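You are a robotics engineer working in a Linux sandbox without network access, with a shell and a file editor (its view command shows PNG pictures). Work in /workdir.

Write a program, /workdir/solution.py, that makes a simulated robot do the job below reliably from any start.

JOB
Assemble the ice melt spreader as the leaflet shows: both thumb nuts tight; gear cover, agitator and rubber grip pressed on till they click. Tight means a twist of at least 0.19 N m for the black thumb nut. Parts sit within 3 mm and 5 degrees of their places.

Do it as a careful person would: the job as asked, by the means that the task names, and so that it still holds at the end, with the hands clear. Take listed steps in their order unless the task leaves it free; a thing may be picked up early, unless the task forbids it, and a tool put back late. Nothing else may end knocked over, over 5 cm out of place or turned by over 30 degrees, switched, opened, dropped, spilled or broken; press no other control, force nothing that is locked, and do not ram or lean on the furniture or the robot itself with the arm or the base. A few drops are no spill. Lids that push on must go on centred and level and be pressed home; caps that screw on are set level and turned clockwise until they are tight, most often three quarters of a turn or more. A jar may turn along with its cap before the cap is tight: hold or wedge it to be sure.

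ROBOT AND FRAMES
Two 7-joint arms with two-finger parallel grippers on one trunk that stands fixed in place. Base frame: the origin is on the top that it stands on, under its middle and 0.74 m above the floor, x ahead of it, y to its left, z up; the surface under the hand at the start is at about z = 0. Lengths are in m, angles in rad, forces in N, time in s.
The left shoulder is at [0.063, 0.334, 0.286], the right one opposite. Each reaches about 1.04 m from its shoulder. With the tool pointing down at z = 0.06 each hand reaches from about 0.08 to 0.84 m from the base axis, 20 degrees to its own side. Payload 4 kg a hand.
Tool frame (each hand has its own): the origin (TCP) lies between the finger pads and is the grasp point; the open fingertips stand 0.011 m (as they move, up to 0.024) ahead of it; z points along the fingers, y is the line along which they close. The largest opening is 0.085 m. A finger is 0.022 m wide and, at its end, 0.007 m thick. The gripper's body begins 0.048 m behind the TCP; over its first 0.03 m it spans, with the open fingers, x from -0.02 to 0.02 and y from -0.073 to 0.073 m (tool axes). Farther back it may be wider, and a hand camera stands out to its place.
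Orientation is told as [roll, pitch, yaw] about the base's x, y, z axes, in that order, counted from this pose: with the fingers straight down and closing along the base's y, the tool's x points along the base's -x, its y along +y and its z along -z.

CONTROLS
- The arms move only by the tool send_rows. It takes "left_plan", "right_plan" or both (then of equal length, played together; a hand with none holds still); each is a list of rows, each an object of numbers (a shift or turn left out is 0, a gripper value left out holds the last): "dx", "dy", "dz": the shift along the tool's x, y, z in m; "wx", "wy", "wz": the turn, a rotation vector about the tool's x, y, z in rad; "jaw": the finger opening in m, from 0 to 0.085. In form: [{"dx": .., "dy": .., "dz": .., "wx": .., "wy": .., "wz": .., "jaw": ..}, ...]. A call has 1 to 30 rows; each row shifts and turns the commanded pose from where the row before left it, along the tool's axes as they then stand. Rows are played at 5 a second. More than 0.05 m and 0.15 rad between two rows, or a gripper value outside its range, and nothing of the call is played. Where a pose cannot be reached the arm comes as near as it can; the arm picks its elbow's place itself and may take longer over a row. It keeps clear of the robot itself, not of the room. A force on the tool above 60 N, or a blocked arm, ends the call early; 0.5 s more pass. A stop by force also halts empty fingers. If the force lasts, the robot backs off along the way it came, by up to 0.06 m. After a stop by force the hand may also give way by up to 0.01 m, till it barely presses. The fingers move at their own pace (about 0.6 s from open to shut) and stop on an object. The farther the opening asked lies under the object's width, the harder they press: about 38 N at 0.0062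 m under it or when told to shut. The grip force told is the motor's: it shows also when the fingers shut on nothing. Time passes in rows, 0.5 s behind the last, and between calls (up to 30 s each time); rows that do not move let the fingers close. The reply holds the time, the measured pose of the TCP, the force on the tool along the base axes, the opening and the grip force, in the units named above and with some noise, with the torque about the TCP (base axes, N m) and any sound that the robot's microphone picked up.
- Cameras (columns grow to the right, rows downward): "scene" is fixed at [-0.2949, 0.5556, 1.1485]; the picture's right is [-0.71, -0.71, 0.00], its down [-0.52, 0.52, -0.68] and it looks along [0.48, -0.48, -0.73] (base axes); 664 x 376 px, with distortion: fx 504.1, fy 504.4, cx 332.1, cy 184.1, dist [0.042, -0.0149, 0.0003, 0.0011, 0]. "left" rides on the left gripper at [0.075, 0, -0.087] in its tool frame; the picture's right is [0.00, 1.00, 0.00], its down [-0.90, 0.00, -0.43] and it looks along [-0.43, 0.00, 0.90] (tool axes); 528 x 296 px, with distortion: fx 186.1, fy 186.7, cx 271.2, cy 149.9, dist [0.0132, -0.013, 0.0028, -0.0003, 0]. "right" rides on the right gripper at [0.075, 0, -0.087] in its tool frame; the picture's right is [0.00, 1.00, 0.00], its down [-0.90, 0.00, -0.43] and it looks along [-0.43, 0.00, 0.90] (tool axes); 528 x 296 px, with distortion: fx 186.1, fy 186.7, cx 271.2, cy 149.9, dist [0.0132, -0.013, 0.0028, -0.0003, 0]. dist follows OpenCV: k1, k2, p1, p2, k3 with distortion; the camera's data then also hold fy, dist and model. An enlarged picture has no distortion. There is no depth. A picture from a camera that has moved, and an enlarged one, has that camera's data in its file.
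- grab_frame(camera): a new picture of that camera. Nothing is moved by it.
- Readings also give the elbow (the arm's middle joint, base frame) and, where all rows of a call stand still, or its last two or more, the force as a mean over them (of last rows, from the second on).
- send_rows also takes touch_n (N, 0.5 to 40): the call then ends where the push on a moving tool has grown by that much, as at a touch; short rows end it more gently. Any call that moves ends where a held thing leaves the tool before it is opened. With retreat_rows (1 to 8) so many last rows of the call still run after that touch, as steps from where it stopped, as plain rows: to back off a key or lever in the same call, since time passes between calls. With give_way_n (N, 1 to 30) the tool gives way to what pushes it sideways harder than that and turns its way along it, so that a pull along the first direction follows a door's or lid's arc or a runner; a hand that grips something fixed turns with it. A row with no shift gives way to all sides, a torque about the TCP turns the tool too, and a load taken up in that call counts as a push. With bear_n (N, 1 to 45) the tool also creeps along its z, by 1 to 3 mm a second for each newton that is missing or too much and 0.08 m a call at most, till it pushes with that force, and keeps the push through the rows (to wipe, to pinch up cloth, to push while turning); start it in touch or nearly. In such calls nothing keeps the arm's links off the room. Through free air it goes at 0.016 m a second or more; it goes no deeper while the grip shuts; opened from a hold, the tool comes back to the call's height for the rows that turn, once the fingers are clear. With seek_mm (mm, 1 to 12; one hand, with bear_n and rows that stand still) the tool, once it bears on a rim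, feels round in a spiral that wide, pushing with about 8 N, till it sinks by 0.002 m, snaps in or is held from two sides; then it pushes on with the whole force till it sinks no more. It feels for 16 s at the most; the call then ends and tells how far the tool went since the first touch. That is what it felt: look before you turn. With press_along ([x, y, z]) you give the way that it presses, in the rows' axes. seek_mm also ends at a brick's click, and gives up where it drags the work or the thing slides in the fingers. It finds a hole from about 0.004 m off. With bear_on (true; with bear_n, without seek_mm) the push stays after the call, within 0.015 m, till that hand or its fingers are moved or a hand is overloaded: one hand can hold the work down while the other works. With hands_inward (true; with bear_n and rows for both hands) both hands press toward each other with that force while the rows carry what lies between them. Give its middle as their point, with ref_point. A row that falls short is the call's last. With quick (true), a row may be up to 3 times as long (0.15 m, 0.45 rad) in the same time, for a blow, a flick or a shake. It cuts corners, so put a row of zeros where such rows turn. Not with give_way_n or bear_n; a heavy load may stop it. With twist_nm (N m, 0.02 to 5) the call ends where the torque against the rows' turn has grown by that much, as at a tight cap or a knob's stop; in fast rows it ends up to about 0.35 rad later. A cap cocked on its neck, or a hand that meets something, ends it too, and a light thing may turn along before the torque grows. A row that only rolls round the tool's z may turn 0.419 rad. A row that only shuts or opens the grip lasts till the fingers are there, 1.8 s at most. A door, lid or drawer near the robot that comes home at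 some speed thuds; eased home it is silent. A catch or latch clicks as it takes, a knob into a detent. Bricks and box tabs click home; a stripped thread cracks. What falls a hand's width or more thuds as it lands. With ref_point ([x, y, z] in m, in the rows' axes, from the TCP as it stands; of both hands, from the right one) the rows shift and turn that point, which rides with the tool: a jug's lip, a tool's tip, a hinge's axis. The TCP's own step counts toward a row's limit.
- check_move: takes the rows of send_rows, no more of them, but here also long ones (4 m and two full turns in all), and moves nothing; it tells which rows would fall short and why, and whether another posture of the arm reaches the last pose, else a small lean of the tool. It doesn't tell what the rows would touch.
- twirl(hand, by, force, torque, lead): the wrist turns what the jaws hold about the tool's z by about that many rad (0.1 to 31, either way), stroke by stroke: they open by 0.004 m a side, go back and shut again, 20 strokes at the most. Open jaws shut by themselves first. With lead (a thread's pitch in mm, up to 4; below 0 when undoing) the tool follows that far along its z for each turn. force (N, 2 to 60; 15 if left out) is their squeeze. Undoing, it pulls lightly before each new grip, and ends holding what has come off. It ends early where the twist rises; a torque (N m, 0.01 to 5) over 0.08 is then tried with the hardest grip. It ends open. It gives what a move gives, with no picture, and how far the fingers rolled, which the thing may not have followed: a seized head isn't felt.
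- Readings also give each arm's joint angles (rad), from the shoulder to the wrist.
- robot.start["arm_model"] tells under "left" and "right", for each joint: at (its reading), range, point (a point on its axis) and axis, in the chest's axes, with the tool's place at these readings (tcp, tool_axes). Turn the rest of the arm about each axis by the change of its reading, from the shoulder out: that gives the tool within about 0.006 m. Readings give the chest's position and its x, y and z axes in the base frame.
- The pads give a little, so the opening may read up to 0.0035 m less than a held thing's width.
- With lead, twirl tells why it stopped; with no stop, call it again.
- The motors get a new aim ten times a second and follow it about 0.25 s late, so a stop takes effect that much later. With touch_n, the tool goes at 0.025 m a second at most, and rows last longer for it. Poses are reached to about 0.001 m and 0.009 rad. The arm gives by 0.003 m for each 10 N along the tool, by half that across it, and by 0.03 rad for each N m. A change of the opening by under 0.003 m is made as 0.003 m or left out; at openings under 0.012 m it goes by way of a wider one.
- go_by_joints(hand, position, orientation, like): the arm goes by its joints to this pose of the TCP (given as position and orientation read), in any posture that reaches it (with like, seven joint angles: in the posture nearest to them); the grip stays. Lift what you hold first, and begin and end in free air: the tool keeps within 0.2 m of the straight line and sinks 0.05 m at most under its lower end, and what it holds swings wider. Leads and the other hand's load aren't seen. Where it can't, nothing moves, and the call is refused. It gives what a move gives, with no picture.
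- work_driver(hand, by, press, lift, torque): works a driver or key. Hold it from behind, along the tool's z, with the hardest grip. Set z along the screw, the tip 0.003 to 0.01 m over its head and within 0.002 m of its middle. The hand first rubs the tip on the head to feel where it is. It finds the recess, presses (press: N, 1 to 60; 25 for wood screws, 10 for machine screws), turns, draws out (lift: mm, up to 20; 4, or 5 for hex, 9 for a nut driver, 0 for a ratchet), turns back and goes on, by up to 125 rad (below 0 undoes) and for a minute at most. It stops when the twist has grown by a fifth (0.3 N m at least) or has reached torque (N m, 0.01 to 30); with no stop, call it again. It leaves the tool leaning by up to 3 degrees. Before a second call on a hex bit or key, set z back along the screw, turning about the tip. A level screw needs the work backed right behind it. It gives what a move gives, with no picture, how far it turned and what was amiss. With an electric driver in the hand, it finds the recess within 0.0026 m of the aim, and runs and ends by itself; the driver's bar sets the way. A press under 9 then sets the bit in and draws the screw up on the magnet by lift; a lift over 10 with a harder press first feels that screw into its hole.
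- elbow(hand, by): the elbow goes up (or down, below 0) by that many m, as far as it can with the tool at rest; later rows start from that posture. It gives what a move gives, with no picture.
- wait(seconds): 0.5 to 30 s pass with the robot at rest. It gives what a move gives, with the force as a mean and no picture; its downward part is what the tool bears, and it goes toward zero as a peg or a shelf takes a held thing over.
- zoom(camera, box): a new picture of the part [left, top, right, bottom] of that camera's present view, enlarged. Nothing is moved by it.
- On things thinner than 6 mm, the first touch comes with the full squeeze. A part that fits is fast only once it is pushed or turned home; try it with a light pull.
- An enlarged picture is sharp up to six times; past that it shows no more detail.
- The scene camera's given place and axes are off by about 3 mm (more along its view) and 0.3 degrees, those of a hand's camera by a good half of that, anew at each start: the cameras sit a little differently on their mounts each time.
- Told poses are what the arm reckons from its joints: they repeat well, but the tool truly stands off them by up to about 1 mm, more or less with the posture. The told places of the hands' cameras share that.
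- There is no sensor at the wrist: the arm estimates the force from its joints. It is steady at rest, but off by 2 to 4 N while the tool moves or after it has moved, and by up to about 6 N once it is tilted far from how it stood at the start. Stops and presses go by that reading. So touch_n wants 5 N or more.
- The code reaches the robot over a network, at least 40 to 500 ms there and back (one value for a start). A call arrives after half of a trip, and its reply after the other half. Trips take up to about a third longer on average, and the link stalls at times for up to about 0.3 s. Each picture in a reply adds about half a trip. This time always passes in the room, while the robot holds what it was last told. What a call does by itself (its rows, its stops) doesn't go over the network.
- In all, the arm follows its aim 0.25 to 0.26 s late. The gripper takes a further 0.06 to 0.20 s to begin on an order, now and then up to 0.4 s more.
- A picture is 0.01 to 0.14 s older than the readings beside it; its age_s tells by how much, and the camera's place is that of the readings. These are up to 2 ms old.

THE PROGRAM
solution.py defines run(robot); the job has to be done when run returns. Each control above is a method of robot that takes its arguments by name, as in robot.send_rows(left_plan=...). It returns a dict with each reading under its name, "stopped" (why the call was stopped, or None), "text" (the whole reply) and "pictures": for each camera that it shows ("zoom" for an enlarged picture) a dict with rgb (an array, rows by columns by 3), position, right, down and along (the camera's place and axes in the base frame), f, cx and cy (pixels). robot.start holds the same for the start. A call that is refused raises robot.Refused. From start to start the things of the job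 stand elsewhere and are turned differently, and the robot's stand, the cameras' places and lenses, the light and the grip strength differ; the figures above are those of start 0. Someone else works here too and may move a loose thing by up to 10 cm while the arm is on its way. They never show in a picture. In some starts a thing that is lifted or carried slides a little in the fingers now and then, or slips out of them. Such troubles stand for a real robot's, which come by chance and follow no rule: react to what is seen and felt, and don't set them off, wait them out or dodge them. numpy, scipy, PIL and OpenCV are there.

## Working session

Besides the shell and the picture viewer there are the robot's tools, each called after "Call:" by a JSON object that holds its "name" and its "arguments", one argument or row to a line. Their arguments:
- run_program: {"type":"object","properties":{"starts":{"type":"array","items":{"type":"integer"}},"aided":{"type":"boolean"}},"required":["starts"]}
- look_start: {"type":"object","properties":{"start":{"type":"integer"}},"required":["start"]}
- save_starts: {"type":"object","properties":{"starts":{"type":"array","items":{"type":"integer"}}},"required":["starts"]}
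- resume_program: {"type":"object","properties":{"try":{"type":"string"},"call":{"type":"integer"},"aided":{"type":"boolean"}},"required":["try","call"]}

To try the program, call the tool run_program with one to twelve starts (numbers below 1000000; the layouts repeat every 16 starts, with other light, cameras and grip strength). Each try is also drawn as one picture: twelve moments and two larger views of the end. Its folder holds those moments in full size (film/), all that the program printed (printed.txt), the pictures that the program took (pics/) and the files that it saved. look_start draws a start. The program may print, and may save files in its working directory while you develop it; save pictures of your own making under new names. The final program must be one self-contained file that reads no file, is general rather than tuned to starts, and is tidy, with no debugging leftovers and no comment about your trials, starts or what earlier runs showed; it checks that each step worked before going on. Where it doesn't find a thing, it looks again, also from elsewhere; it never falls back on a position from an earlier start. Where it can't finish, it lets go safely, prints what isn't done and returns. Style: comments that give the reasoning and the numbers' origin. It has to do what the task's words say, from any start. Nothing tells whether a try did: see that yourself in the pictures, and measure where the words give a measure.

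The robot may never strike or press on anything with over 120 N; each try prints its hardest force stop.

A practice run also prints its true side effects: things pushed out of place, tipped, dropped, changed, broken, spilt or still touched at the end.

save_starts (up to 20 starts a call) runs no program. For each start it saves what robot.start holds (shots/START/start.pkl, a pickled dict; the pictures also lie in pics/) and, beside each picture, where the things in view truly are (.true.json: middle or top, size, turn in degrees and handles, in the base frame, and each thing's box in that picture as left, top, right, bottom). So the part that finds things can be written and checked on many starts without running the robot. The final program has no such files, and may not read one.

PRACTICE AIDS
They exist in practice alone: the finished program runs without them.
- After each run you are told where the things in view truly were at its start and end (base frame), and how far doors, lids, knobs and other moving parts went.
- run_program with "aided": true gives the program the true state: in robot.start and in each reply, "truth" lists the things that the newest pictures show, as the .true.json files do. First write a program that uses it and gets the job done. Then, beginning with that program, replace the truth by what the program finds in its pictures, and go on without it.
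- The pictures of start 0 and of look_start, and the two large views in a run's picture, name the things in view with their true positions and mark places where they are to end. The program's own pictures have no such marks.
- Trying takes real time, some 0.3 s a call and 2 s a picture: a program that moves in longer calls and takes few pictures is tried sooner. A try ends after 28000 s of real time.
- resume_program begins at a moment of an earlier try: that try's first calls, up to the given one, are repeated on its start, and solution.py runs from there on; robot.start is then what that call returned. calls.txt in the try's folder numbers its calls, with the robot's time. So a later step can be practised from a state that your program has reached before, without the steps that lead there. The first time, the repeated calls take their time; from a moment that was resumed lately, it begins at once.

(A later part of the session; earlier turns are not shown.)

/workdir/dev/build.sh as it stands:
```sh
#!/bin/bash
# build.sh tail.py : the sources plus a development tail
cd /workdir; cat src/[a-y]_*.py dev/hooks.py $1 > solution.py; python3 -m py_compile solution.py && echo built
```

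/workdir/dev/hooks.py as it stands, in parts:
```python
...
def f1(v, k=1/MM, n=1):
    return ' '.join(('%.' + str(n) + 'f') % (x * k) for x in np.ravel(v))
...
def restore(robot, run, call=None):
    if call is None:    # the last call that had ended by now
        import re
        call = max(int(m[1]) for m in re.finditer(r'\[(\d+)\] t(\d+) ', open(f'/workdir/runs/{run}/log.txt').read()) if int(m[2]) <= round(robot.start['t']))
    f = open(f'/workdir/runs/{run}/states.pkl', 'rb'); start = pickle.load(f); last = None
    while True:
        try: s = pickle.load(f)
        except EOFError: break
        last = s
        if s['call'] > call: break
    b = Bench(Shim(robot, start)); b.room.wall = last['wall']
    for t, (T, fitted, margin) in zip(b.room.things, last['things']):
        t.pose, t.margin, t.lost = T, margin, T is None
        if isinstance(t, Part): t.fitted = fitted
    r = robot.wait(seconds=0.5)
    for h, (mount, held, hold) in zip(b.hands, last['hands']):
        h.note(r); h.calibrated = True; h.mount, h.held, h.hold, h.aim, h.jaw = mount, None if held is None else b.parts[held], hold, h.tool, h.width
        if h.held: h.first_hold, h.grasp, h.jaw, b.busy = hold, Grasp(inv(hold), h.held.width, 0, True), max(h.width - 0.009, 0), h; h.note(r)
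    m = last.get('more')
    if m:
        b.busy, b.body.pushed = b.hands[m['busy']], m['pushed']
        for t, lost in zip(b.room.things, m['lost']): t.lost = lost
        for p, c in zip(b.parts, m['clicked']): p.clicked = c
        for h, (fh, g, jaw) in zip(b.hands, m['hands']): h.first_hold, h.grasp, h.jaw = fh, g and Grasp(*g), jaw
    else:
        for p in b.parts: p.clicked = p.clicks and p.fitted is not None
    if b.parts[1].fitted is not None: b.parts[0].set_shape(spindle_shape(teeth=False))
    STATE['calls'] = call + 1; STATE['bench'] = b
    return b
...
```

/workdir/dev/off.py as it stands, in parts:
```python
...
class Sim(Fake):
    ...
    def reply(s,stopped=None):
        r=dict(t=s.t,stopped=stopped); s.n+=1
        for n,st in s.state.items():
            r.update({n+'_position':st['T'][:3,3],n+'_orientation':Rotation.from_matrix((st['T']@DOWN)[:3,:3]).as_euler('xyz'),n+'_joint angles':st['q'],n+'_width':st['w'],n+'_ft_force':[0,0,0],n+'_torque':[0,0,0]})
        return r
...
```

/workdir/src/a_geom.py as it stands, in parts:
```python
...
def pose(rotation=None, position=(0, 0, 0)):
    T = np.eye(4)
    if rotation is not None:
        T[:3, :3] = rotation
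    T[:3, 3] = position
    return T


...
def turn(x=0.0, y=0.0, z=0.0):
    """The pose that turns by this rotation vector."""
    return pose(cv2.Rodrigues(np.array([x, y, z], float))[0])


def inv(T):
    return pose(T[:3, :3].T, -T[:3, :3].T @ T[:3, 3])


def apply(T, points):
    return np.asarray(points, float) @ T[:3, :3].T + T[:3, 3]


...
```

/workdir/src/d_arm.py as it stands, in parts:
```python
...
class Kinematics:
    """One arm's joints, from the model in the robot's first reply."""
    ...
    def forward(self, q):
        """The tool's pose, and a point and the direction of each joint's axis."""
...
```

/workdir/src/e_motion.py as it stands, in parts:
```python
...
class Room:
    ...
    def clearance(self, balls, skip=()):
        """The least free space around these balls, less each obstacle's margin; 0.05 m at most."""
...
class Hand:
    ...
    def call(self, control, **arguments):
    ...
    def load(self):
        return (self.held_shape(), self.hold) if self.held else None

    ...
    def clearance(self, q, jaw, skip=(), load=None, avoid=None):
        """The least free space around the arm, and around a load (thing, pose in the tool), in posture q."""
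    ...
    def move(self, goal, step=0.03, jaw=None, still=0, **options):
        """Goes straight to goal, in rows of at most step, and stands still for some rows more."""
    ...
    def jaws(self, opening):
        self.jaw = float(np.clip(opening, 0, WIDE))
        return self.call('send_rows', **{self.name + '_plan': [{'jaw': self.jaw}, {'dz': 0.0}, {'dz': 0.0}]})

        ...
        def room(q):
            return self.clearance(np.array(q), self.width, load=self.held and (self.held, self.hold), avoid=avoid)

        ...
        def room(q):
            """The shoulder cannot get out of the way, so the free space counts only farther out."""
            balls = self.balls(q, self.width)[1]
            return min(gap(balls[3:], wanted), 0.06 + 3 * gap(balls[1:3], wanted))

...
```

```bash
cd /workdir; ls runs/063_start323 | grep -v "^n[0-9]" | head; grep -H -A2 "DROPPED" runs/063*/log.txt | grep -E "DROPPED|LANDED" | sed 's/runs\///; s/\/log.txt//' | cut -c1-190; for s in 312 313 314 315 316 323; do echo "--- $s"; grep -n -B3 "MISHAP the .* is turned" runs/063_start$s/log.txt | grep -E "check" | cut -c1-150; done
```

```text
calls.txt
film
film.png
log.txt
pics
printed.txt
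solution.py
states.pkl
063_start312:DROPPED hopper deck at 425 -109 193 from body 1 -13 193 ['install', 'put_in', 'bring', 'travel', 'follow']
063_start312-  LANDED scene 542 -160 9 tilt 0 yaw 18.0
063_start312-  LANDED right 542 -160 9 tilt 0 yaw 18.0
063_start313:DROPPED gear crank at 347 -351 122 from body -54 -283 122 ['install', 'put_in', 'bring', 'travel', 'follow']
063_start313-  LANDED scene 345 -356 25 tilt 21 yaw -142.0
063_start313-  LANDED right 345 -356 25 tilt 21 yaw -142.0
063_start314:DROPPED hopper deck at 410 190 102 from body -366 -111 102 ['install', 'put_in', 'bring', 'travel', 'follow']
063_start314-  LANDED scene 408 191 9 tilt 0 yaw 66.0
063_start314-  LANDED right 408 191 9 tilt 0 yaw 66.0
063_start316:DROPPED lump sieve at 420 -164 259 from body -9 -178 258 ['install', 'put_in', 'bring', 'travel', 'follow']
063_start316-  LANDED scene 430 -165 12 tilt 0 yaw -54.0
063_start316-  LANDED right 430 -165 12 tilt 0 yaw -54.0
063_start317:DROPPED gear crank at 561 120 114 from body 290 406 114 ['run', 'fit', 'install', 'lift', 'move']
063_start317-  LANDED scene 542 162 13 tilt 97 yaw 37.0
063_start317-  LANDED right 542 162 13 tilt 97 yaw 37.0
063_start321:DROPPED hopper at 573 -443 131 from body 164 -331 130 ['run', 'fit', 'install', 'lift', 'move']
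063_start321-  LANDED scene 518 -383 48 tilt 61 yaw -100.0
063_start321-  LANDED right 518 -383 48 tilt 61 yaw -100.0
--- 312
552-n145 check s0.95 d -0.0 0.3 0.2 r -0.1 -2.2 14.7
553-checked -0.3 0.2 0.2 rot 1.8 -1.3 14.7
--- 313
744-n174 check s0.85 d -0.1 1.3 -0.1 r 0.2 0.1 -6.3
745-checked -0.0 1.3 -0.1 rot 0.2 0.1 -6.3
--- 314
110-n41 check s0.94 d -0.4 -0.4 2.8 r 0.1 0.1 -16.7
111-checked -0.3 0.5 2.8 rot 0.1 -0.1 -16.7
--- 315
580-n157 check s0.95 d -0.1 0.1 -0.3 r -0.3 -0.3 3.2
581-checked -0.1 -0.1 -0.3 rot 0.4 -0.1 3.2
--- 316
248-n71 check s0.91 d 0.9 -0.6 1.0 r -0.1 0.3 -5.7
249-checked 0.9 0.6 1.0 rot -0.3 0.0 -5.7
816-n199 check s0.95 d 0.4 0.1 -0.1 r 0.1 -0.4 3.1
817-checked 0.1 0.4 -0.1 rot 0.4 -0.1 3.1
--- 323
660-n156 check s0.89 d 0.6 0.5 -1.1 r -0.5 -1.3 -2.9
661-checked -0.4 0.6 -1.1 rot 1.2 -0.7 -2.9
```

```bash
cd /workdir; f=runs/063_start323/log.txt; n=$(grep -n "MISHAP the flow disc is turned" $f | cut -d: -f1); sed -n "$((n-62)),$((n))p" $f | grep -v "^  File\|^    " | cut -c1-140
```

```text
  [505] t1104 l twirl {'by': 14, 'force': 12, 'torque': 0.08, 'lead': 1.25} p 344.7 319.4 142.9 F 1 0 -3 Tz -0.11 w 38.4 the twist at the wr
  [506] t1106 l send_rows  p 344.7 319.4 142.9 F 1 0 -3 Tz -0.10 w 38.4  
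  [507] t1110 l send_rows  p 345.0 319.1 142.7 F 0 -2 0 Tz -0.08 w 38.4  
n142 body s0.84 d -0.4 3.9 -0.2 r -0.0 0.0 -1.6
n143 check s0.82 d -1.6 -0.5 1.0 r -0.9 2.3 -0.0
twirled 9.5 the twist at the wrist rose to the torqu h 1.0
  [511] t1114 l send_rows {'touch_n': 8} p 346.1 320.6 142.7 F -0 -2 -1 Tz -0.11 w 38.4  
  [512] t1114 l send_rows  p 346.0 320.5 142.9 F -3 -1 0 Tz -0.09 w 38.4  
  [513] t1115 l send_rows  p 346.0 320.4 142.9 F -2 1 1 Tz -0.13 w 38.4  
  [514] t1116 l send_rows  p 345.9 320.6 143.0 F -1 -0 -2 Tz -0.20 w 38.4  
  [515] t1117 l send_rows  p 346.0 320.5 142.9 F -1 0 -1 Tz -0.10 w 38.4  
  [516] t1118 l send_rows  p 346.0 320.4 142.9 F 1 0 0 Tz -0.02 w 38.4  
  [517] t1118 l send_rows  p 346.0 320.4 143.1 F 0 1 0 Tz 0.02 w 38.4  
  [518] t1120 l send_rows  p 346.0 320.4 143.0 F 1 1 0 Tz 0.02 w 26.0  
  [519] t1121 l send_rows  p 346.0 320.4 143.0 F -1 2 10 Tz 0.03 w 26.0  
  [520] t1122 l send_rows  p 346.1 320.4 143.0 F -3 2 9 Tz 0.08 w 26.0  
  [521] t1123 l send_rows  p 346.1 320.4 143.0 F -3 2 9 Tz 0.23 w 26.0  
  [522] t1124 l send_rows  p 346.2 320.4 143.0 F -2 -0 8 Tz 0.32 w 26.0  
  [523] t1124 l send_rows  p 346.2 320.2 142.7 F -3 0 8 Tz 0.20 w 26.0  
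grip 31 idle -0.09 twists 0.17 0.32 0.41 Fz 8
  [524] t1126 l send_rows  p 346.2 320.2 142.7 F -3 2 3 Tz 0.19 w 26.0  
  [525] t1127 l send_rows  p 346.2 320.2 142.6 F -2 1 1 Tz 0.01 w 38.9  
  [526] t1128 l send_rows  p 346.2 320.1 152.6 F -1 -2 -2 Tz -0.24 w 38.9  
  [527] t1129 l send_rows  p 346.4 320.5 202.8 F 0 0 -0 Tz -0.13 w 38.9  
n144 body s0.79 d -0.3 -0.2 0.0 r -0.1 -0.1 -0.3
n145 check s0.82 d -0.9 0.3 -0.5 r 1.0 1.5 0.0
checked -0.4 -0.8 -0.5 rot -1.4 1.2 0.0
  [531] t1133 l send_rows  p 346.4 320.4 202.6 F -0 -0 -0 Tz -0.15 w 85.1  
== flow disc: left, tilt 15 cost 2.2
  [532] t1137 l go_by_joints  p 304.6 356.1 171.1 F -1 0 -1 Tz -0.09 w 85.1  
  [533] t1141 l go_by_joints  p 299.5 381.8 174.4 F -0 0 -0 Tz -0.14 w 85.1  
  [534] t1142 l go_by_joints  p 300.3 381.7 124.3 F -0 1 -0 Tz -0.05 w 85.1  
  [535] t1144 l send_rows  p 300.4 381.7 124.4 F -0 1 -0 Tz -0.05 w 35.3  
n146 flow disc s0.96 d 0.9 0.3 -0.1 r -0.0 0.0 0.4
  [538] t1149 l send_rows {'touch_n': 8} p 301.1 382.8 69.3 F 0 1 2 Tz -0.03 w 35.3  
n147 flow disc s0.94 d 0.2 0.2 0.4 r -0.0 0.0 -0.2
  [540] t1152 l send_rows {'touch_n': 8} p 301.0 382.6 35.1 F 0 -1 2 Tz -0.07 w 35.3  
n148 flow disc s0.89 d 0.4 0.4 0.7 r 0.0 0.0 -0.5
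  [542] t1154 l send_rows  p 301.0 382.6 35.1 F -0 -1 2 Tz -0.06 w 16.8  
width 16.8 of 16.6
n149 gripped s0.87 d 0.1 0.1 -0.0 r -0.8 0.0 -2.5
  [545] t1156 l send_rows  p 300.8 383.1 54.8 F 0 0 -2 Tz -0.28 w 16.8  
  [546] t1158 l send_rows  p 300.7 382.8 125.2 F -2 -0 -4 Tz -0.17 w 16.8  
  [547] t1160 l go_by_joints  p 300.2 382.4 235.2 F 1 2 -5 Tz -0.07 w 16.8  
  [548] t1164 l go_by_joints  p 357.3 295.4 193.5 F -1 1 -1 Tz -0.10 w 16.8  
n150 hold s0.89 d -0.3 -0.0 0.1 r 0.0 -0.9 -0.6
n151 body s0.80 d 0.8 0.3 0.0 r 0.1 -0.1 0.2
n152 spindle s0.84 d 0.0 -0.3 0.3 r 0.1 0.1 0.0
  [553] t1169 l send_rows {'touch_n': 8} p 381.5 262.6 188.7 F -1 -0 -1 Tz -0.03 w 16.8  
n153 body s0.79 d 0.1 -0.8 0.2 r -0.2 -0.2 0.0
n154 spindle s0.84 d -0.0 -0.3 0.3 r 0.1 0.0 0.0
  [556] t1173 l send_rows {'touch_n': 8} p 381.4 262.9 178.7 F -3 -0 3 Tz -0.13 w 16.8  
  [557] t1175 l send_rows {'touch_n': 6} p 382.2 262.7 171.5 F -0 2 1 Tz 0.03 w 16.8  
  28 free h 23.1 off -0.2 -0.8 rot -0.2 0.1 0.2
  [558] t1179 l send_rows {'touch_n': 6} p 382.0 261.8 148.8 F -0 -1 2 Tz 0.01 w 16.8 stopped in row 18 (left hand): TOUCH 
seat h 0.4 off -1.4 -0.7 rot -0.2 0.1 0.2
  [559] t1181 l send_rows  p 382.0 261.9 148.8 F -0 -0 1 Tz 0.01 w 24.1  
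  [560] t1182 l send_rows  p 381.9 262.2 158.6 F -0 2 -3 Tz -0.19 w 24.1  
  [561] t1183 l send_rows  p 381.6 261.6 209.2 F -1 1 -1 Tz -0.20 w 24.1  
n155 body s0.79 d -0.1 -0.2 0.0 r -0.2 -0.1 -0.0
n156 check s0.89 d 0.6 0.5 -1.1 r -0.5 -1.3 -2.9
checked -0.4 0.6 -1.1 rot 1.2 -0.7 -2.9
MISHAP the flow disc is turned Traceback (most recent call last):
```

```bash
cd /workdir; f=runs/063_start323/log.txt; for n in $(grep -n "MISHAP the right hand met" $f | cut -d: -f1); do sed -n "$((n-7)),$((n+12))p" $f | grep -v "^    " | sed 's/File.*in /in /' | cut -c1-150; echo; done; grep -n "flip\|cover 0\.\|== gear cover" $f | cut -c1-100;  grep -n "flip\|grip 0\.\|== rubber" runs/063_start313/log.txt | cut -c1-100
```

```text
  [181] t270 r send_rows {'touch_n': 6} p 378.1 256.8 144.2 F -1 -1 2 Tz 0.16 w 68.3  
  68 free h 63.5 off -0.5 0.3 rot -0.0 0.0 -0.0
  [182] t274 r send_rows {'touch_n': 6} p 378.4 257.2 94.0 F -1 -1 1 Tz 0.34 w 68.3  
n67 body s0.75 d 0.2 0.0 0.1 r 0.0 -0.0 0.0
n68 hold SLID s0.91 d -0.4 0.0 -3.9 r -0.4 -6.2 -0.1
  seen h 17.3 off -1.9 0.3 rot 0.2 5.8 0.1
  [187] t277 r send_rows {'touch_n': 8} p 379.7 255.6 90.5 F -2 -1 1 Tz -0.05 w 68.3 stopped in row 4 (right hand): TOUCH 
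MISHAP the right hand met something: stopped in row 4 (right hand): the force on the tool changed by as much as was asked; the commanded pose now lies
  in fit
  in install
  in put_in
  in hook_on

  [204] t302 r send_rows {'touch_n': 6} p 378.1 256.4 142.2 F -1 0 3 Tz 0.14 w 68.3  
  68 free h 64.6 off 0.4 0.3 rot 0.2 -0.2 -0.1
  [205] t306 r send_rows {'touch_n': 6} p 378.6 256.4 90.0 F 0 -1 2 Tz 0.16 w 68.3  
n74 body s0.71 d 0.3 -0.2 0.4 r 0.1 -0.1 0.1
n75 hold s0.92 d -0.0 -0.0 -0.1 r 0.0 -0.3 0.1
  seen h 13.4 off 0.6 0.2 rot 0.4 -0.1 -0.2
  [210] t309 r send_rows {'touch_n': 8} p 379.8 255.1 90.2 F -0 -1 2 Tz 0.16 w 68.3 stopped in row 3 (right hand): TOUCH 
MISHAP the right hand met something: stopped in row 3 (right hand): the force on the tool changed by as much as was asked; the commanded pose now lies
  in fit
  in install
  in put_in
  in hook_on

6:  flip lead 0.18 err -1 1 -1 yaw 0
14:  cover 0.02 err 260 636 0 yaw -7
28:  cover 0.16 err 334 -451 -0 yaw 9
45:  cover 0.89 err -1 1 0 yaw -0
46:  flip lead 0.12 err -1 1 0 yaw -0
59:  flip lead 0.01 err -0 0 1 yaw 0
90:  flip lead 0.29 err -0 1 -1 yaw 0
172:== gear cover: right, tilt 28 cost 1.3
177:  flip lead 0.24 err -0 1 0 yaw -0
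273:== gear cover: left, tilt 20 cost 1.9
280:  flip lead -0.01 err 210 -177 -0 yaw 175
306:== gear cover: left, tilt 19 cost 2.4
310:  flip lead -0.12 err 210 -177 -0 yaw -5
336:== gear cover: right, tilt 29 cost 2.5
343:  flip lead 0.26 err 209 -177 0 yaw 175
6:  flip lead 0.24 err 1 2 -0 yaw 0
20:  grip 0.70 err 13 3 1 yaw 180
22:  grip 0.27 err 172 727 -0 yaw 178
46:  flip lead 0.20 err 1 2 -0 yaw 0
48:  grip 0.87 err 2 2 1 yaw 1
49:  flip lead 0.08 err 2 2 1 yaw 1
178:  flip lead 0.28 err -0 1 -0 yaw -0
529:== rubber grip: detour by left, tilt 11 cost inf to 358 60
537:  flip lead 0.22 err 1 1 0 yaw 1
556:== rubber grip: right, tilt 45 cost 0.4
563:  flip lead -0.01 err 40 252 0 yaw 151
589:== rubber grip: right, tilt 35 cost 1.4
595:  flip lead -0.07 err 40 251 1 yaw 29
621:== rubber grip: right, tilt 45 cost 1.6
627:  flip lead 0.09 err 40 252 0 yaw 151
```

```bash
cd /workdir; f=runs/063_start320/log.txt; grep -n -B4 "STUCK" $f | cut -c1-200; grep -n -A14 "MISHAP the left arm finds" $f | grep "File" | sed 's/File.*in /in /' | tr '\n' ' '; echo; grep -n "twirled\|grip .* idle\|== black\|MISHAP" runs/063_start316/log.txt | cut -c1-170; grep -n "hooked\|seen\|== gear cover\|MISHAP" runs/063_start321/log.txt | head -24 | cut -c1-100
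```

```text
610-  [567] t1338 r go_by_joints  p 212.9 -360.4 366.4 F -0 0 1 Tz -0.12 w 85.1  
611-  [568] t1340 r go_by_joints  p 143.6 -472.7 315.7 F 1 0 -0 Tz 0.04 w 85.1  
612-  [569] t1345 l go_by_joints  p 310.5 117.4 379.4 F 1 0 -0 Tz -0.04 w 24.5  
613-  [570] t1348 l go_by_joints  p 112.6 329.2 490.9 F 0 0 -1 Tz 0.12 w 24.5  
614:STUCK start 50.0 goal 10.9 spots 9 0.01 -0.85 0.00 1.70 0.00 1.85 -0.01 | 0.63 0.60 0.00 1.73 -0.96 1.05 2.15 | -1.01 -0.35 0.02 2.10 0.01 1.39 -0.01
--
631-
632-  [572] t1380 l send_rows  p 112.2 329.0 510.9 F -2 1 -1 Tz 0.02 w 24.5  
633-  [573] t1382 l send_rows  p 111.8 328.2 581.4 F 0 0 -1 Tz -0.02 w 24.5  
634-  [574] t1415 l go_by_joints  p 112.3 328.3 491.5 F -1 -0 0 Tz 0.18 w 24.5  
635:STUCK start 50.0 goal 10.9 spots 9 0.00 -0.85 -0.00 1.70 0.00 1.85 0.00 | 0.63 0.60 0.00 1.73 -0.96 1.05 2.15 | -1.01 -0.35 0.02 2.10 0.01 1.39 -0.01
616-  in fit 619-  in install 622-  in put_in 625-  in bring 628-  in travel 637-  in fit 640-  in install 643-  in put_in 646-  in bring 649-  in travel 
131:MISHAP the gear cover is not where it was Traceback (most recent call last):
250:MISHAP the spinner disc is turned Traceback (most recent call last):
334:== black thumb nut: left, tilt 0 cost 1.2
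365:twirled 14.0 None h 4.1
372:twirled 14.0 None h 2.5
379:twirled 9.5 the twist at the wrist rose to the torqu h -0.1
396:grip 36 idle -0.16 twists 0.17 0.04 0.16 0.27 0.25 0.31 Fz 8
405:== black thumb nut: detour by left, tilt 15 cost inf to 440 -80
426:== black thumb nut: left, tilt 0 cost 1.0
454:twirled 2.8 the arm was blocked (upper arm on someth h 7.7
461:twirled 2.5 the arm was blocked (upper arm on someth h 6.0
468:twirled 2.1 the arm was blocked (upper arm on someth h 6.0
475:twirled 2.1 the arm was blocked (upper arm on someth h 5.6
482:twirled 2.1 the arm was blocked (upper arm on someth h 5.0
490:twirled 2.1 the arm was blocked (upper arm on someth h 4.5
497:twirled 2.1 the arm was blocked (upper arm on someth h 4.3
504:twirled 1.7 the arm was blocked (upper arm on someth h 4.1
506:MISHAP the black thumb nut does not get tight Traceback (most recent call last):
523:== black thumb nut: right, tilt 1 cost 1.0
544:twirled 14.0 None h 2.3
551:twirled 8.2 the twist at the wrist rose to the torqu h 0.8
565:grip 36 idle -0.12 twists 0.14 0.28 0.31 Fz 7
754:MISHAP the lump sieve has slipped out Traceback (most recent call last):
818:MISHAP the lump sieve is turned Traceback (most recent call last):
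178:== gear cover: left, tilt 20 cost 1.5
209:  seen h 69.3 off -0.4 0.0 rot -0.2 0.5 0.1
224:  seen h 69.2 off 0.8 1.1 rot 0.0 -0.2 0.1
241:  seen h 69.2 off 0.6 0.9 rot 0.0 -0.1 -0.3
259:  seen h 69.2 off -2.8 1.7 rot 0.2 -0.1 0.3
264:MISHAP the gear cover does not go on Traceback (most recent call last):
299:  seen h 13.7 off -1.3 -0.5 rot 0.2 0.5 -0.2
307:  hooked h 1.4 off 0.0 0.3 rot 0.3 0.1 -0.1
643:  seen h 80.9 off -0.9 -1.3 rot -0.4 0.1 -0.4
662:  seen h 81.1 off -0.1 -0.6 rot 0.2 -0.2 -0.1
702:MISHAP the hopper has slipped out Traceback (most recent call last):
828:MISHAP the hopper is not to be found Traceback (most recent call last):
942:MISHAP the hopper is not to be found Traceback (most recent call last):
1056:MISHAP the hopper is not to be found Traceback (most recent call last):
1173:MISHAP the hopper is not to be found Traceback (most recent call last):
1286:MISHAP the hopper is not to be found Traceback (most recent call last):
1403:MISHAP the hopper is not to be found Traceback (most recent call last):
1516:MISHAP the hopper is not to be found Traceback (most recent call last):
1633:MISHAP the hopper is not to be found Traceback (most recent call last):
```

```bash
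cd /workdir; f=runs/063_start316/log.txt; sed -n '446,460p' $f | cut -c1-330; f=runs/063_start321/log.txt; sed -n '196,226p' $f | cut -c1-120;  sed -n '283,294p' $f | cut -c1-120
```

```text
  [397] t787 l send_rows {'touch_n': 8} p 293.4 -33.5 151.9 F -1 -3 2 Tz 0.01 w 26.0  
  [398] t790 l send_rows {'touch_n': 6} p 293.2 -33.2 149.0 F -3 -3 3 Tz -0.02 w 26.0 stopped in row 9 (left hand): TOUCH 
  8 touch h 7.8 off -0.0 0.4 rot -0.0 -0.3 -0.0
  [399] t798 l twirl {'by': 14, 'force': 12, 'torque': 0.08, 'lead': 1.25} p 291.4 -34.5 149.6 F -2 0 -1 Tz -0.10 w 25.6 the arm was blocked (upper arm on something outside) {'the left upper arm leant on something, up to 53 N': '', 'hardest press of base, trunk or arm so far': '50 N', 'stops so far': 1, 'fingers rolled': 2.81, '
  [400] t799 l send_rows  p 291.2 -34.5 149.7 F -3 -2 0 Tz -0.17 w 38.8  {'the left upper arm leant on something, up to 19 N': '', 'hardest press of base, trunk or arm so far': '50 N', 'stops so far': 1}
  [401] t805 l send_rows  p 291.2 -34.4 149.4 F -1 -2 1 Tz -0.13 w 38.8  {'the left upper arm leant on something, up to 5 N': '', 'hardest press of base, trunk or arm so far': '50 N', 'stops so far': 1}
n116 body s0.88 d -2.4 1.9 0.5 r 0.1 -0.1 1.5
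n117 check s0.85 d -1.0 -1.0 7.7 r -1.5 -0.5 -8.1
twirled 2.8 the arm was blocked (upper arm on someth h 7.7
  [405] t809 l send_rows {'touch_n': 8} p 289.7 -33.0 150.3 F -0 -2 0 Tz -0.14 w 38.8  {'hardest press of base, trunk or arm so far': '50 N', 'stops so far': 1}
  [406] t816 l twirl {'by': 14, 'force': 12, 'torque': 0.08, 'lead': 1.25} p 286.3 -37.7 156.8 F -1 1 0 Tz -0.15 w 26.0 the arm was blocked (upper arm on something outside) {'the left upper arm leant on something, up to 75 N': '', 'hardest press of base, trunk or arm so far': '73 N', 'stops so far': 2, 'fingers rolled': 2.496, '
  [407] t818 l send_rows  p 285.9 -37.8 157.0 F -2 -1 1 Tz -0.23 w 38.8  {'the left upper arm leant on something, up to 40 N': '', 'hardest press of base, trunk or arm so far': '73 N', 'stops so far': 2}
  [408] t824 l send_rows  p 286.4 -37.9 156.5 F -3 -2 1 Tz -0.28 w 38.8  {'the left upper arm leant on something, up to 6 N': '', 'hardest press of base, trunk or arm so far': '73 N', 'stops so far': 2}
n118 body s0.92 d -4.3 2.5 0.6 r 0.1 -0.1 2.0
n119 check s0.83 d -0.2 -0.2 6.0 r -0.5 -0.4 -0.0
  [179] t288 l go_by_joints  p 465.9 -110.0 242.8 F -1 -1 1 Tz -0.07 w 68.3  
n62 hold SLID s0.83 d 0.4 -0.1 6.3 r -0.0 -4.9 -0.5
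n63 body s0.86 d -0.2 -0.3 0.4 r -0.2 -0.2 -0.1
n64 spindle s0.94 d -5.5 -0.7 0.0 r 0.4 -2.8 0.0
  [184] t294 l send_rows {'touch_n': 8} p 464.2 -110.3 189.9 F -1 -2 2 Tz 0.12 w 68.3  
  [185] t296 l send_rows {'touch_n': 8} p 464.2 -110.4 174.3 F -1 -0 1 Tz 0.19 w 68.3  
n65 body s0.86 d 0.1 -0.1 0.3 r -0.3 -0.2 -0.0
n66 spindle s0.93 d -5.6 -0.7 0.1 r 0.5 -2.8 0.0
  [188] t300 l send_rows {'touch_n': 8} p 458.0 -110.2 156.6 F 0 -0 1 Tz 0.03 w 68.3  
  [189] t302 l send_rows {'touch_n': 6} p 458.6 -110.8 155.6 F -1 -0 2 Tz 0.08 w 68.3 stopped in row 7 (left hand): TOUC
  68 touch h 70.0 off 0.3 -0.6 rot -0.1 0.2 0.0
n67 body s0.84 d -0.0 0.2 0.5 r -0.2 -0.2 0.1
n68 hold s0.81 d -0.1 0.0 0.3 r -0.2 -0.2 -0.1
  seen h 69.3 off -0.4 0.0 rot -0.2 0.5 0.1
  [194] t306 l send_rows {'touch_n': 8} p 457.8 -110.3 157.3 F -1 -1 -0 Tz 0.03 w 68.3  
  [195] t307 l send_rows {'touch_n': 8} p 457.8 -110.3 157.2 F -1 -1 -0 Tz 0.05 w 68.3  
  [196] t310 l send_rows {'touch_n': 6} p 457.8 -110.5 155.5 F -0 -1 0 Tz 0.02 w 68.3 stopped in row 8 (left hand): TOUC
  68 touch h 69.2 off -0.4 -0.3 rot -0.1 -0.1 0.1
  [197] t311 l send_rows {'touch_n': 8} p 458.1 -110.2 157.3 F -1 -1 -0 Tz -0.11 w 68.3  
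  [198] t312 l send_rows {'touch_n': 8} p 458.4 -111.1 157.3 F -1 -1 -1 Tz -0.06 w 68.3  
  [199] t315 l send_rows {'touch_n': 8} p 458.7 -112.2 155.4 F -1 -1 2 Tz 0.15 w 68.3 stopped in row 9 (left hand): TOUC
  68 touch h 69.1 off 0.3 -2.1 rot -0.1 -0.1 0.1
  [200] t316 l send_rows {'touch_n': 8} p 458.4 -108.5 157.3 F -2 -1 1 Tz 0.01 w 68.3  
  [201] t318 l send_rows {'touch_n': 8} p 459.1 -109.2 157.4 F -1 0 1 Tz 0.03 w 68.3  
  [202] t320 l send_rows {'touch_n': 8} p 459.2 -109.4 155.5 F -2 -0 1 Tz -0.01 w 68.3 stopped in row 9 (left hand): TOU
  68 touch h 69.2 off 1.3 0.4 rot -0.4 -0.3 0.1
n69 body s0.83 d 0.3 -0.1 0.5 r -0.1 -0.3 -0.0
n70 hold s0.85 d -0.1 0.0 0.2 r -0.2 -0.3 -0.1
  seen h 69.2 off 0.8 1.1 rot 0.0 -0.2 0.1
  [207] t324 l send_rows {'touch_n': 8} p 455.9 -110.7 156.9 F 0 -0 1 Tz -0.02 w 68.3  
  [208] t326 l send_rows {'touch_n': 8} p 455.9 -110.7 156.8 F 0 -0 1 Tz 0.00 w 68.3  
n75 hold s0.83 d -0.1 -0.0 0.2 r 0.0 -0.1 -0.1
n76 body s0.74 d -0.3 0.4 -0.2 r 0.2 -0.0 -0.1
n77 spindle s0.90 d -0.3 0.6 0.2 r -0.3 -0.2 -0.0
  [251] t390 l send_rows {'touch_n': 8} p 464.4 -109.9 189.2 F -1 -2 0 Tz -0.02 w 68.3  
  [252] t392 l send_rows {'touch_n': 8} p 464.2 -109.7 174.2 F -2 -1 0 Tz 0.10 w 68.3  
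n78 body s0.84 d 0.1 -0.2 -0.0 r 0.0 -0.1 -0.1
n79 spindle s0.91 d -0.1 0.5 0.2 r -0.3 -0.1 -0.0
  [255] t396 l send_rows {'touch_n': 8} p 464.4 -109.8 156.5 F -0 -2 1 Tz 0.06 w 68.3  
  [256] t397 l send_rows {'touch_n': 8} p 464.4 -109.8 156.5 F -0 -2 1 Tz 0.08 w 68.3  
  [257] t399 l send_rows {'touch_n': 8} p 463.9 -109.0 157.2 F -0 -2 0 Tz 0.03 w 68.3  
  [258] t400 l send_rows {'touch_n': 8} p 463.6 -109.2 156.6 F -2 -0 1 Tz 0.09 w 68.3  
  [259] t403 l send_rows {'touch_n': 6} p 463.5 -109.7 148.3 F -1 -1 1 Tz 0.13 w 68.3  
```

```bash
cd /workdir; grep -l "leant" runs/*/log.txt | head -20; grep -n "twirl" runs/063_start316/calls.txt | head -5; cat > dev/tail10.py <<'EOF'


def run(robot):
    b = restore(robot, '063_start316')
    h = b.hands[0]
    h.held = None
    def show(tag):
        e = np.array(h.reply['left_elbow']); print(tag, f1(h.q, 1, 2), '| elbow', f1(e, n=0), 'room', f1([h.clearance(h.q, h.width, [b.parts[6], b.parts[4], b.body])], n=0), 'wall', f1(apply(inv(b.room.wall), e), n=0))
    show('start')
    for by in (0.7, 0.7, 1.5, 1.5, 2.2):
        r = h.call('twirl', hand='left', by=by, force=12, torque=0.08, lead=1.25); h.aim = h.tool
        show(f"by {by} rolled {r['fingers rolled']:.2f} {r['stopped']}")
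    h.jaws(0.039)
    h.move(h.aim @ turn(z=-h.q[6] * h.arm.signs[6])); show('centred')
    for a in (1, -1, -1, 1):
        h.move(h.aim @ turn(z=a)); show(f'rows {a}')
EOF
dev/build.sh dev/tail10.py
```

```text
runs/013_start2/log.txt
runs/063_start316/log.txt
308:308 531.7 s twirl
315:315 603.0 s twirl
322:322 663.6 s twirl
399:399 798.1 s twirl
406:406 816.0 s twirl
built
```

Call:
{"name": "resume_program", "arguments": {
  "try": "063_start316",
  "call": 398
}}

```text
start 316: the program ran to its end; ended at 832 s after 12 calls; force stops 0; side effects: none; picture: runs/064_start316/film.png
truly, at the start (base frame, m): spreader body middle [0.262, -0.124, 0.061], turned 66.0 degrees; gear spindle middle [0.166, 0.037, 0.064], turned -53.0 degrees; gear crank middle [0.296, -0.457, 0.025], turned -139.0 degrees; spinner disc middle [0.061, 0.172, 0.011], turned 125.0 degrees; hopper deck middle [0.237, 0.298, 0.009], turned -156.0 degrees; flow disc middle [0.407, -0.193, 0.01], turned -153.0 degrees; hopper middle [0.695, -0.384, 0.04], turned -156.0 degrees; lump sieve middle [0.525, -0.469, 0.012], turned -64.0 degrees; gear cover middle [0.098, -0.09, 0.018], turned 134.0 degrees; black thumb nut middle [0.171, -0.347, 0.008], turned -178.0 degrees; black thumb nut middle [0.404, -0.039, 0.008], turned 116.0 degrees; agitator middle [0.283, -0.282, 0.009], turned -91.0 degrees; rubber grip middle [0.461, -0.349, 0.015], turned -118.0 degrees; spreader leaflet middle [0.523, 0.06, 0.133], turned -44.0 degrees; crank rest middle [0.535, -0.168, 0.027], turned -45.0 degrees
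truly, at the end (base frame, m): spreader body middle [0.269, -0.118, 0.061], turned 54.0 degrees; gear spindle middle [0.284, -0.097, 0.084], turned 173.0 degrees; gear crank middle [0.319, -0.049, 0.038], turned 55.0 degrees; spinner disc middle [0.284, -0.096, 0.097], turned 144.0 degrees; hopper deck middle [0.284, -0.097, 0.119], turned 54.0 degrees; flow disc middle [0.407, -0.193, 0.01], turned -153.0 degrees; hopper middle [0.695, -0.384, 0.04], turned -156.0 degrees; lump sieve middle [0.525, -0.469, 0.012], turned -64.0 degrees; gear cover middle [0.288, -0.092, 0.068], turned 54.0 degrees; black thumb nut middle [0.282, -0.032, 0.128], turned 65.0 degrees; black thumb nut middle [0.286, -0.163, 0.121], turned -41.0 degrees; agitator middle [0.283, -0.282, 0.009], turned -91.0 degrees; rubber grip middle [0.461, -0.349, 0.015], turned -118.0 degrees; spindle holder middle [0.165, 0.037, 0.008], turned -53.0 degrees; spreader leaflet middle [0.523, 0.06, 0.133], turned -44.0 degrees; crank rest middle [0.535, -0.168, 0.027], turned -45.0 degrees
start 0.96 0.47 -0.04 1.80 0.01 0.87 -0.04 | elbow 174 176 661 room 35 wall -289 335 661
by 0.7 rolled 0.70 None 0.78 0.50 -0.29 1.79 0.15 0.88 0.52 | elbow 205 195 657 room 34 wall -254 326 657
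by 0.7 rolled 0.70 None 0.62 0.54 -0.53 1.78 0.31 0.91 1.08 | elbow 236 211 649 room 31 wall -221 315 649
by 1.5 rolled 1.05 the arm was blocked (upper arm on something outside); the commanded pose is now the measured one 0.41 0.65 -0.91 1.78 0.60 1.00 2.24 | elbow 295 237 623 room -11 wall -162 291 623
by 1.5 rolled 0.00 the arm was blocked; the commanded pose is now the measured one 0.41 0.65 -0.92 1.79 0.60 1.00 2.25 | elbow 294 237 623 room -11 wall -162 292 623
by 2.2 rolled 0.02 the arm was blocked (upper arm on something outside); the commanded pose is now the measured one 0.41 0.65 -0.95 1.79 0.63 1.01 2.33 | elbow 294 238 623 room -12 wall -161 292 623
centred 0.78 0.48 -0.34 1.80 0.21 0.87 0.39 | elbow 203 198 659 room 38 wall -253 330 659
rows 1 0.61 0.53 -0.59 1.80 0.37 0.90 1.23 | elbow 236 216 651 room 29 wall -218 319 651
rows -1 0.78 0.48 -0.33 1.80 0.20 0.88 0.39 | elbow 201 198 660 room 39 wall -255 331 660
rows -1 0.96 0.46 -0.08 1.82 0.04 0.85 -0.47 | elbow 170 182 664 room 32 wall -288 342 664
rows 1 0.77 0.48 -0.35 1.81 0.20 0.87 0.38 | elbow 203 200 660 room 38 wall -252 331 660
```

```bash
cd /workdir; cat dev/off.py | head -40; cat > /tmp/t.py <<'EOF'
import pickle,glob
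src=''.join(open(f).read() for f in sorted(glob.glob('/workdir/src/[a-h]_*.py')))
exec(src)
start=pickle.load(open('/workdir/runs/063_start316/states.pkl','rb'))
chest = pose(np.array(start['chest axes'], float).T, start['chest position'])
arm=Kinematics(start['arm_model']['left'],chest)
q=np.array([0.96,0.47,-0.04,1.80,0.01,0.87,-0.04])
for by in (0.7,0.7,1.05):
    for _ in range(5):
        now,points,axes=arm.forward(q)
        J=np.c_[np.cross(axes,now[:3,3]-points),axes].T
        q=q+np.linalg.pinv(J)@np.r_[0,0,0,now[:3,2]*by/5]
    print(q.round(2))
print(arm.limits)
EOF
python3 /tmp/t.py
```

```text
# offline: planning on the saved starts
import pickle,glob,sys,os,json,time
os.chdir('/tmp')
for _f in sorted(glob.glob('/workdir/src/[a-y]_*.py'))+['/workdir/dev/hooks.py']: exec(compile(open(_f).read(),_f,'exec'))
class Fake:
    Refused=KeyError
    def __init__(s,n): s.start=pickle.load(open(f'/workdir/shots/{n}/start.pkl','rb'))
def truths(n):
    out=[]
    for c in ('scene','left','right'):
        for t in json.load(open(f'/workdir/shots/{n}/pics/000_{c}.true.json'))['things']:
            if not any(u['name']==t['name'] and u['centre']==t['centre'] for u in out): out.append(t)
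    extra={4:[dict(name='agitator',centre=[0.045,-0.157,0.009],yaw=-93.0)]}.get(n,[])
    m=96+n+16*(n<4)
    for c in ('scene','left','right') if n<16 else []:
        for t in json.load(open(f'/workdir/shots/{m}/pics/000_{c}.true.json'))['things']+extra:
            if not any(u['name']==t['name'] and norm(np.array(u['centre'])-t['centre'])<0.01 for u in out): out.append(t)
    return out
def bench_at(n):
    b=Bench(Fake(n)); seed(b,truths(n)); return b
class Sim(Fake):
    """kinematic stand-in: moves succeed, pictures are not taken"""
    def attach(s,b):
        s.b=b; s.state={h.name:dict(q=h.q.copy(),T=h.tool.copy(),w=.085) for h in b.hands}; s.t=0; s.n=0; s.worst=(1,'')
    def reply(s,stopped=None):
        r=dict(t=s.t,stopped=stopped); s.n+=1
        for n,st in s.state.items():
            r.update({n+'_position':st['T'][:3,3],n+'_orientation':Rotation.from_matrix((st['T']@DOWN)[:3,:3]).as_euler('xyz'),n+'_joint angles':st['q'],n+'_width':st['w'],n+'_ft_force':[0,0,0],n+'_torque':[0,0,0]})
        return r
    def wait(s,seconds): return s.reply()
    def twirl(s,**k): return dict(s.reply(),text='',**{'fingers rolled':3})
    def go_by_joints(s,hand,position,orientation,like):
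        st=s.state[hand]; st['q']=np.array(like); st['T']=pose(Rotation.from_euler('xyz',orientation).as_matrix(),position)@DOWN
        return s.reply()
    def send_rows(s,**k):
        h=[h for h in s.b.hands if h.name+'_plan' in k][0]; st=s.state[h.name]
        for row in k[h.name+'_plan']:
            T=st['T']@shift(*[row.get(a,0) for a in ('dx','dy','dz')])@turn(*[row.get(a,0) for a in ('wx','wy','wz')])
            q=h.arm.solve(T,0.0)
            if q is None or np.abs(q-st['q']).max()>1.2: return s.reply()
[ 0.83  0.48 -0.22  1.79  0.12  0.87  0.56]
[ 0.71  0.51 -0.41  1.79  0.24  0.89  1.15]
[ 0.52  0.57 -0.69  1.78  0.42  0.93  2.02]
[[-3.05433  3.05433]
 [-2.19911  2.19911]
 [-3.05433  3.05433]
 [ 0.03491  2.53073]
 [-3.05433  3.05433]
 [-2.04204  2.04204]
 [-3.05433  3.05433]]
```

```bash
cd /workdir; cat >> /tmp/t.py <<'EOF'
for w in (0.8,0.7):
  W=np.array([1,1,1,1,1,1,w]); q=np.array([0.96,0.47,-0.04,1.80,0.01,0.87,-0.04])
  for by in (0.7,0.7,1.05):
    for _ in range(3):
        now,points,axes=arm.forward(q)
        J=np.c_[np.cross(axes,now[:3,3]-points),axes].T
        q=q+W*(np.linalg.pinv(J*W)@np.r_[0,0,0,now[:3,2]*by/3])
    print(w,q.round(2),arm.forward(q)[0][:3,3].round(4))
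EOF
python3 /tmp/t.py | tail -6
```

```text
0.8 [ 0.78  0.49 -0.3   1.79  0.17  0.88  0.51] [ 0.294  -0.034   0.1512]
0.8 [ 0.6   0.53 -0.57  1.79  0.34  0.9   1.05] [ 0.2952 -0.0354  0.1532]
0.8 [ 0.36  0.65 -0.97  1.78  0.63  1.    1.84] [ 0.2997 -0.039   0.159 ]
0.7 [ 0.73  0.49 -0.36  1.79  0.21  0.88  0.48] [ 0.2945 -0.0346  0.1521]
0.7 [ 0.52  0.56 -0.69  1.78  0.42  0.92  0.98] [ 0.2965 -0.0367  0.1553]
0.7 [ 0.27  0.74 -1.16  1.77  0.78  1.08  1.7 ] [ 0.3046 -0.0422  0.1645]
```

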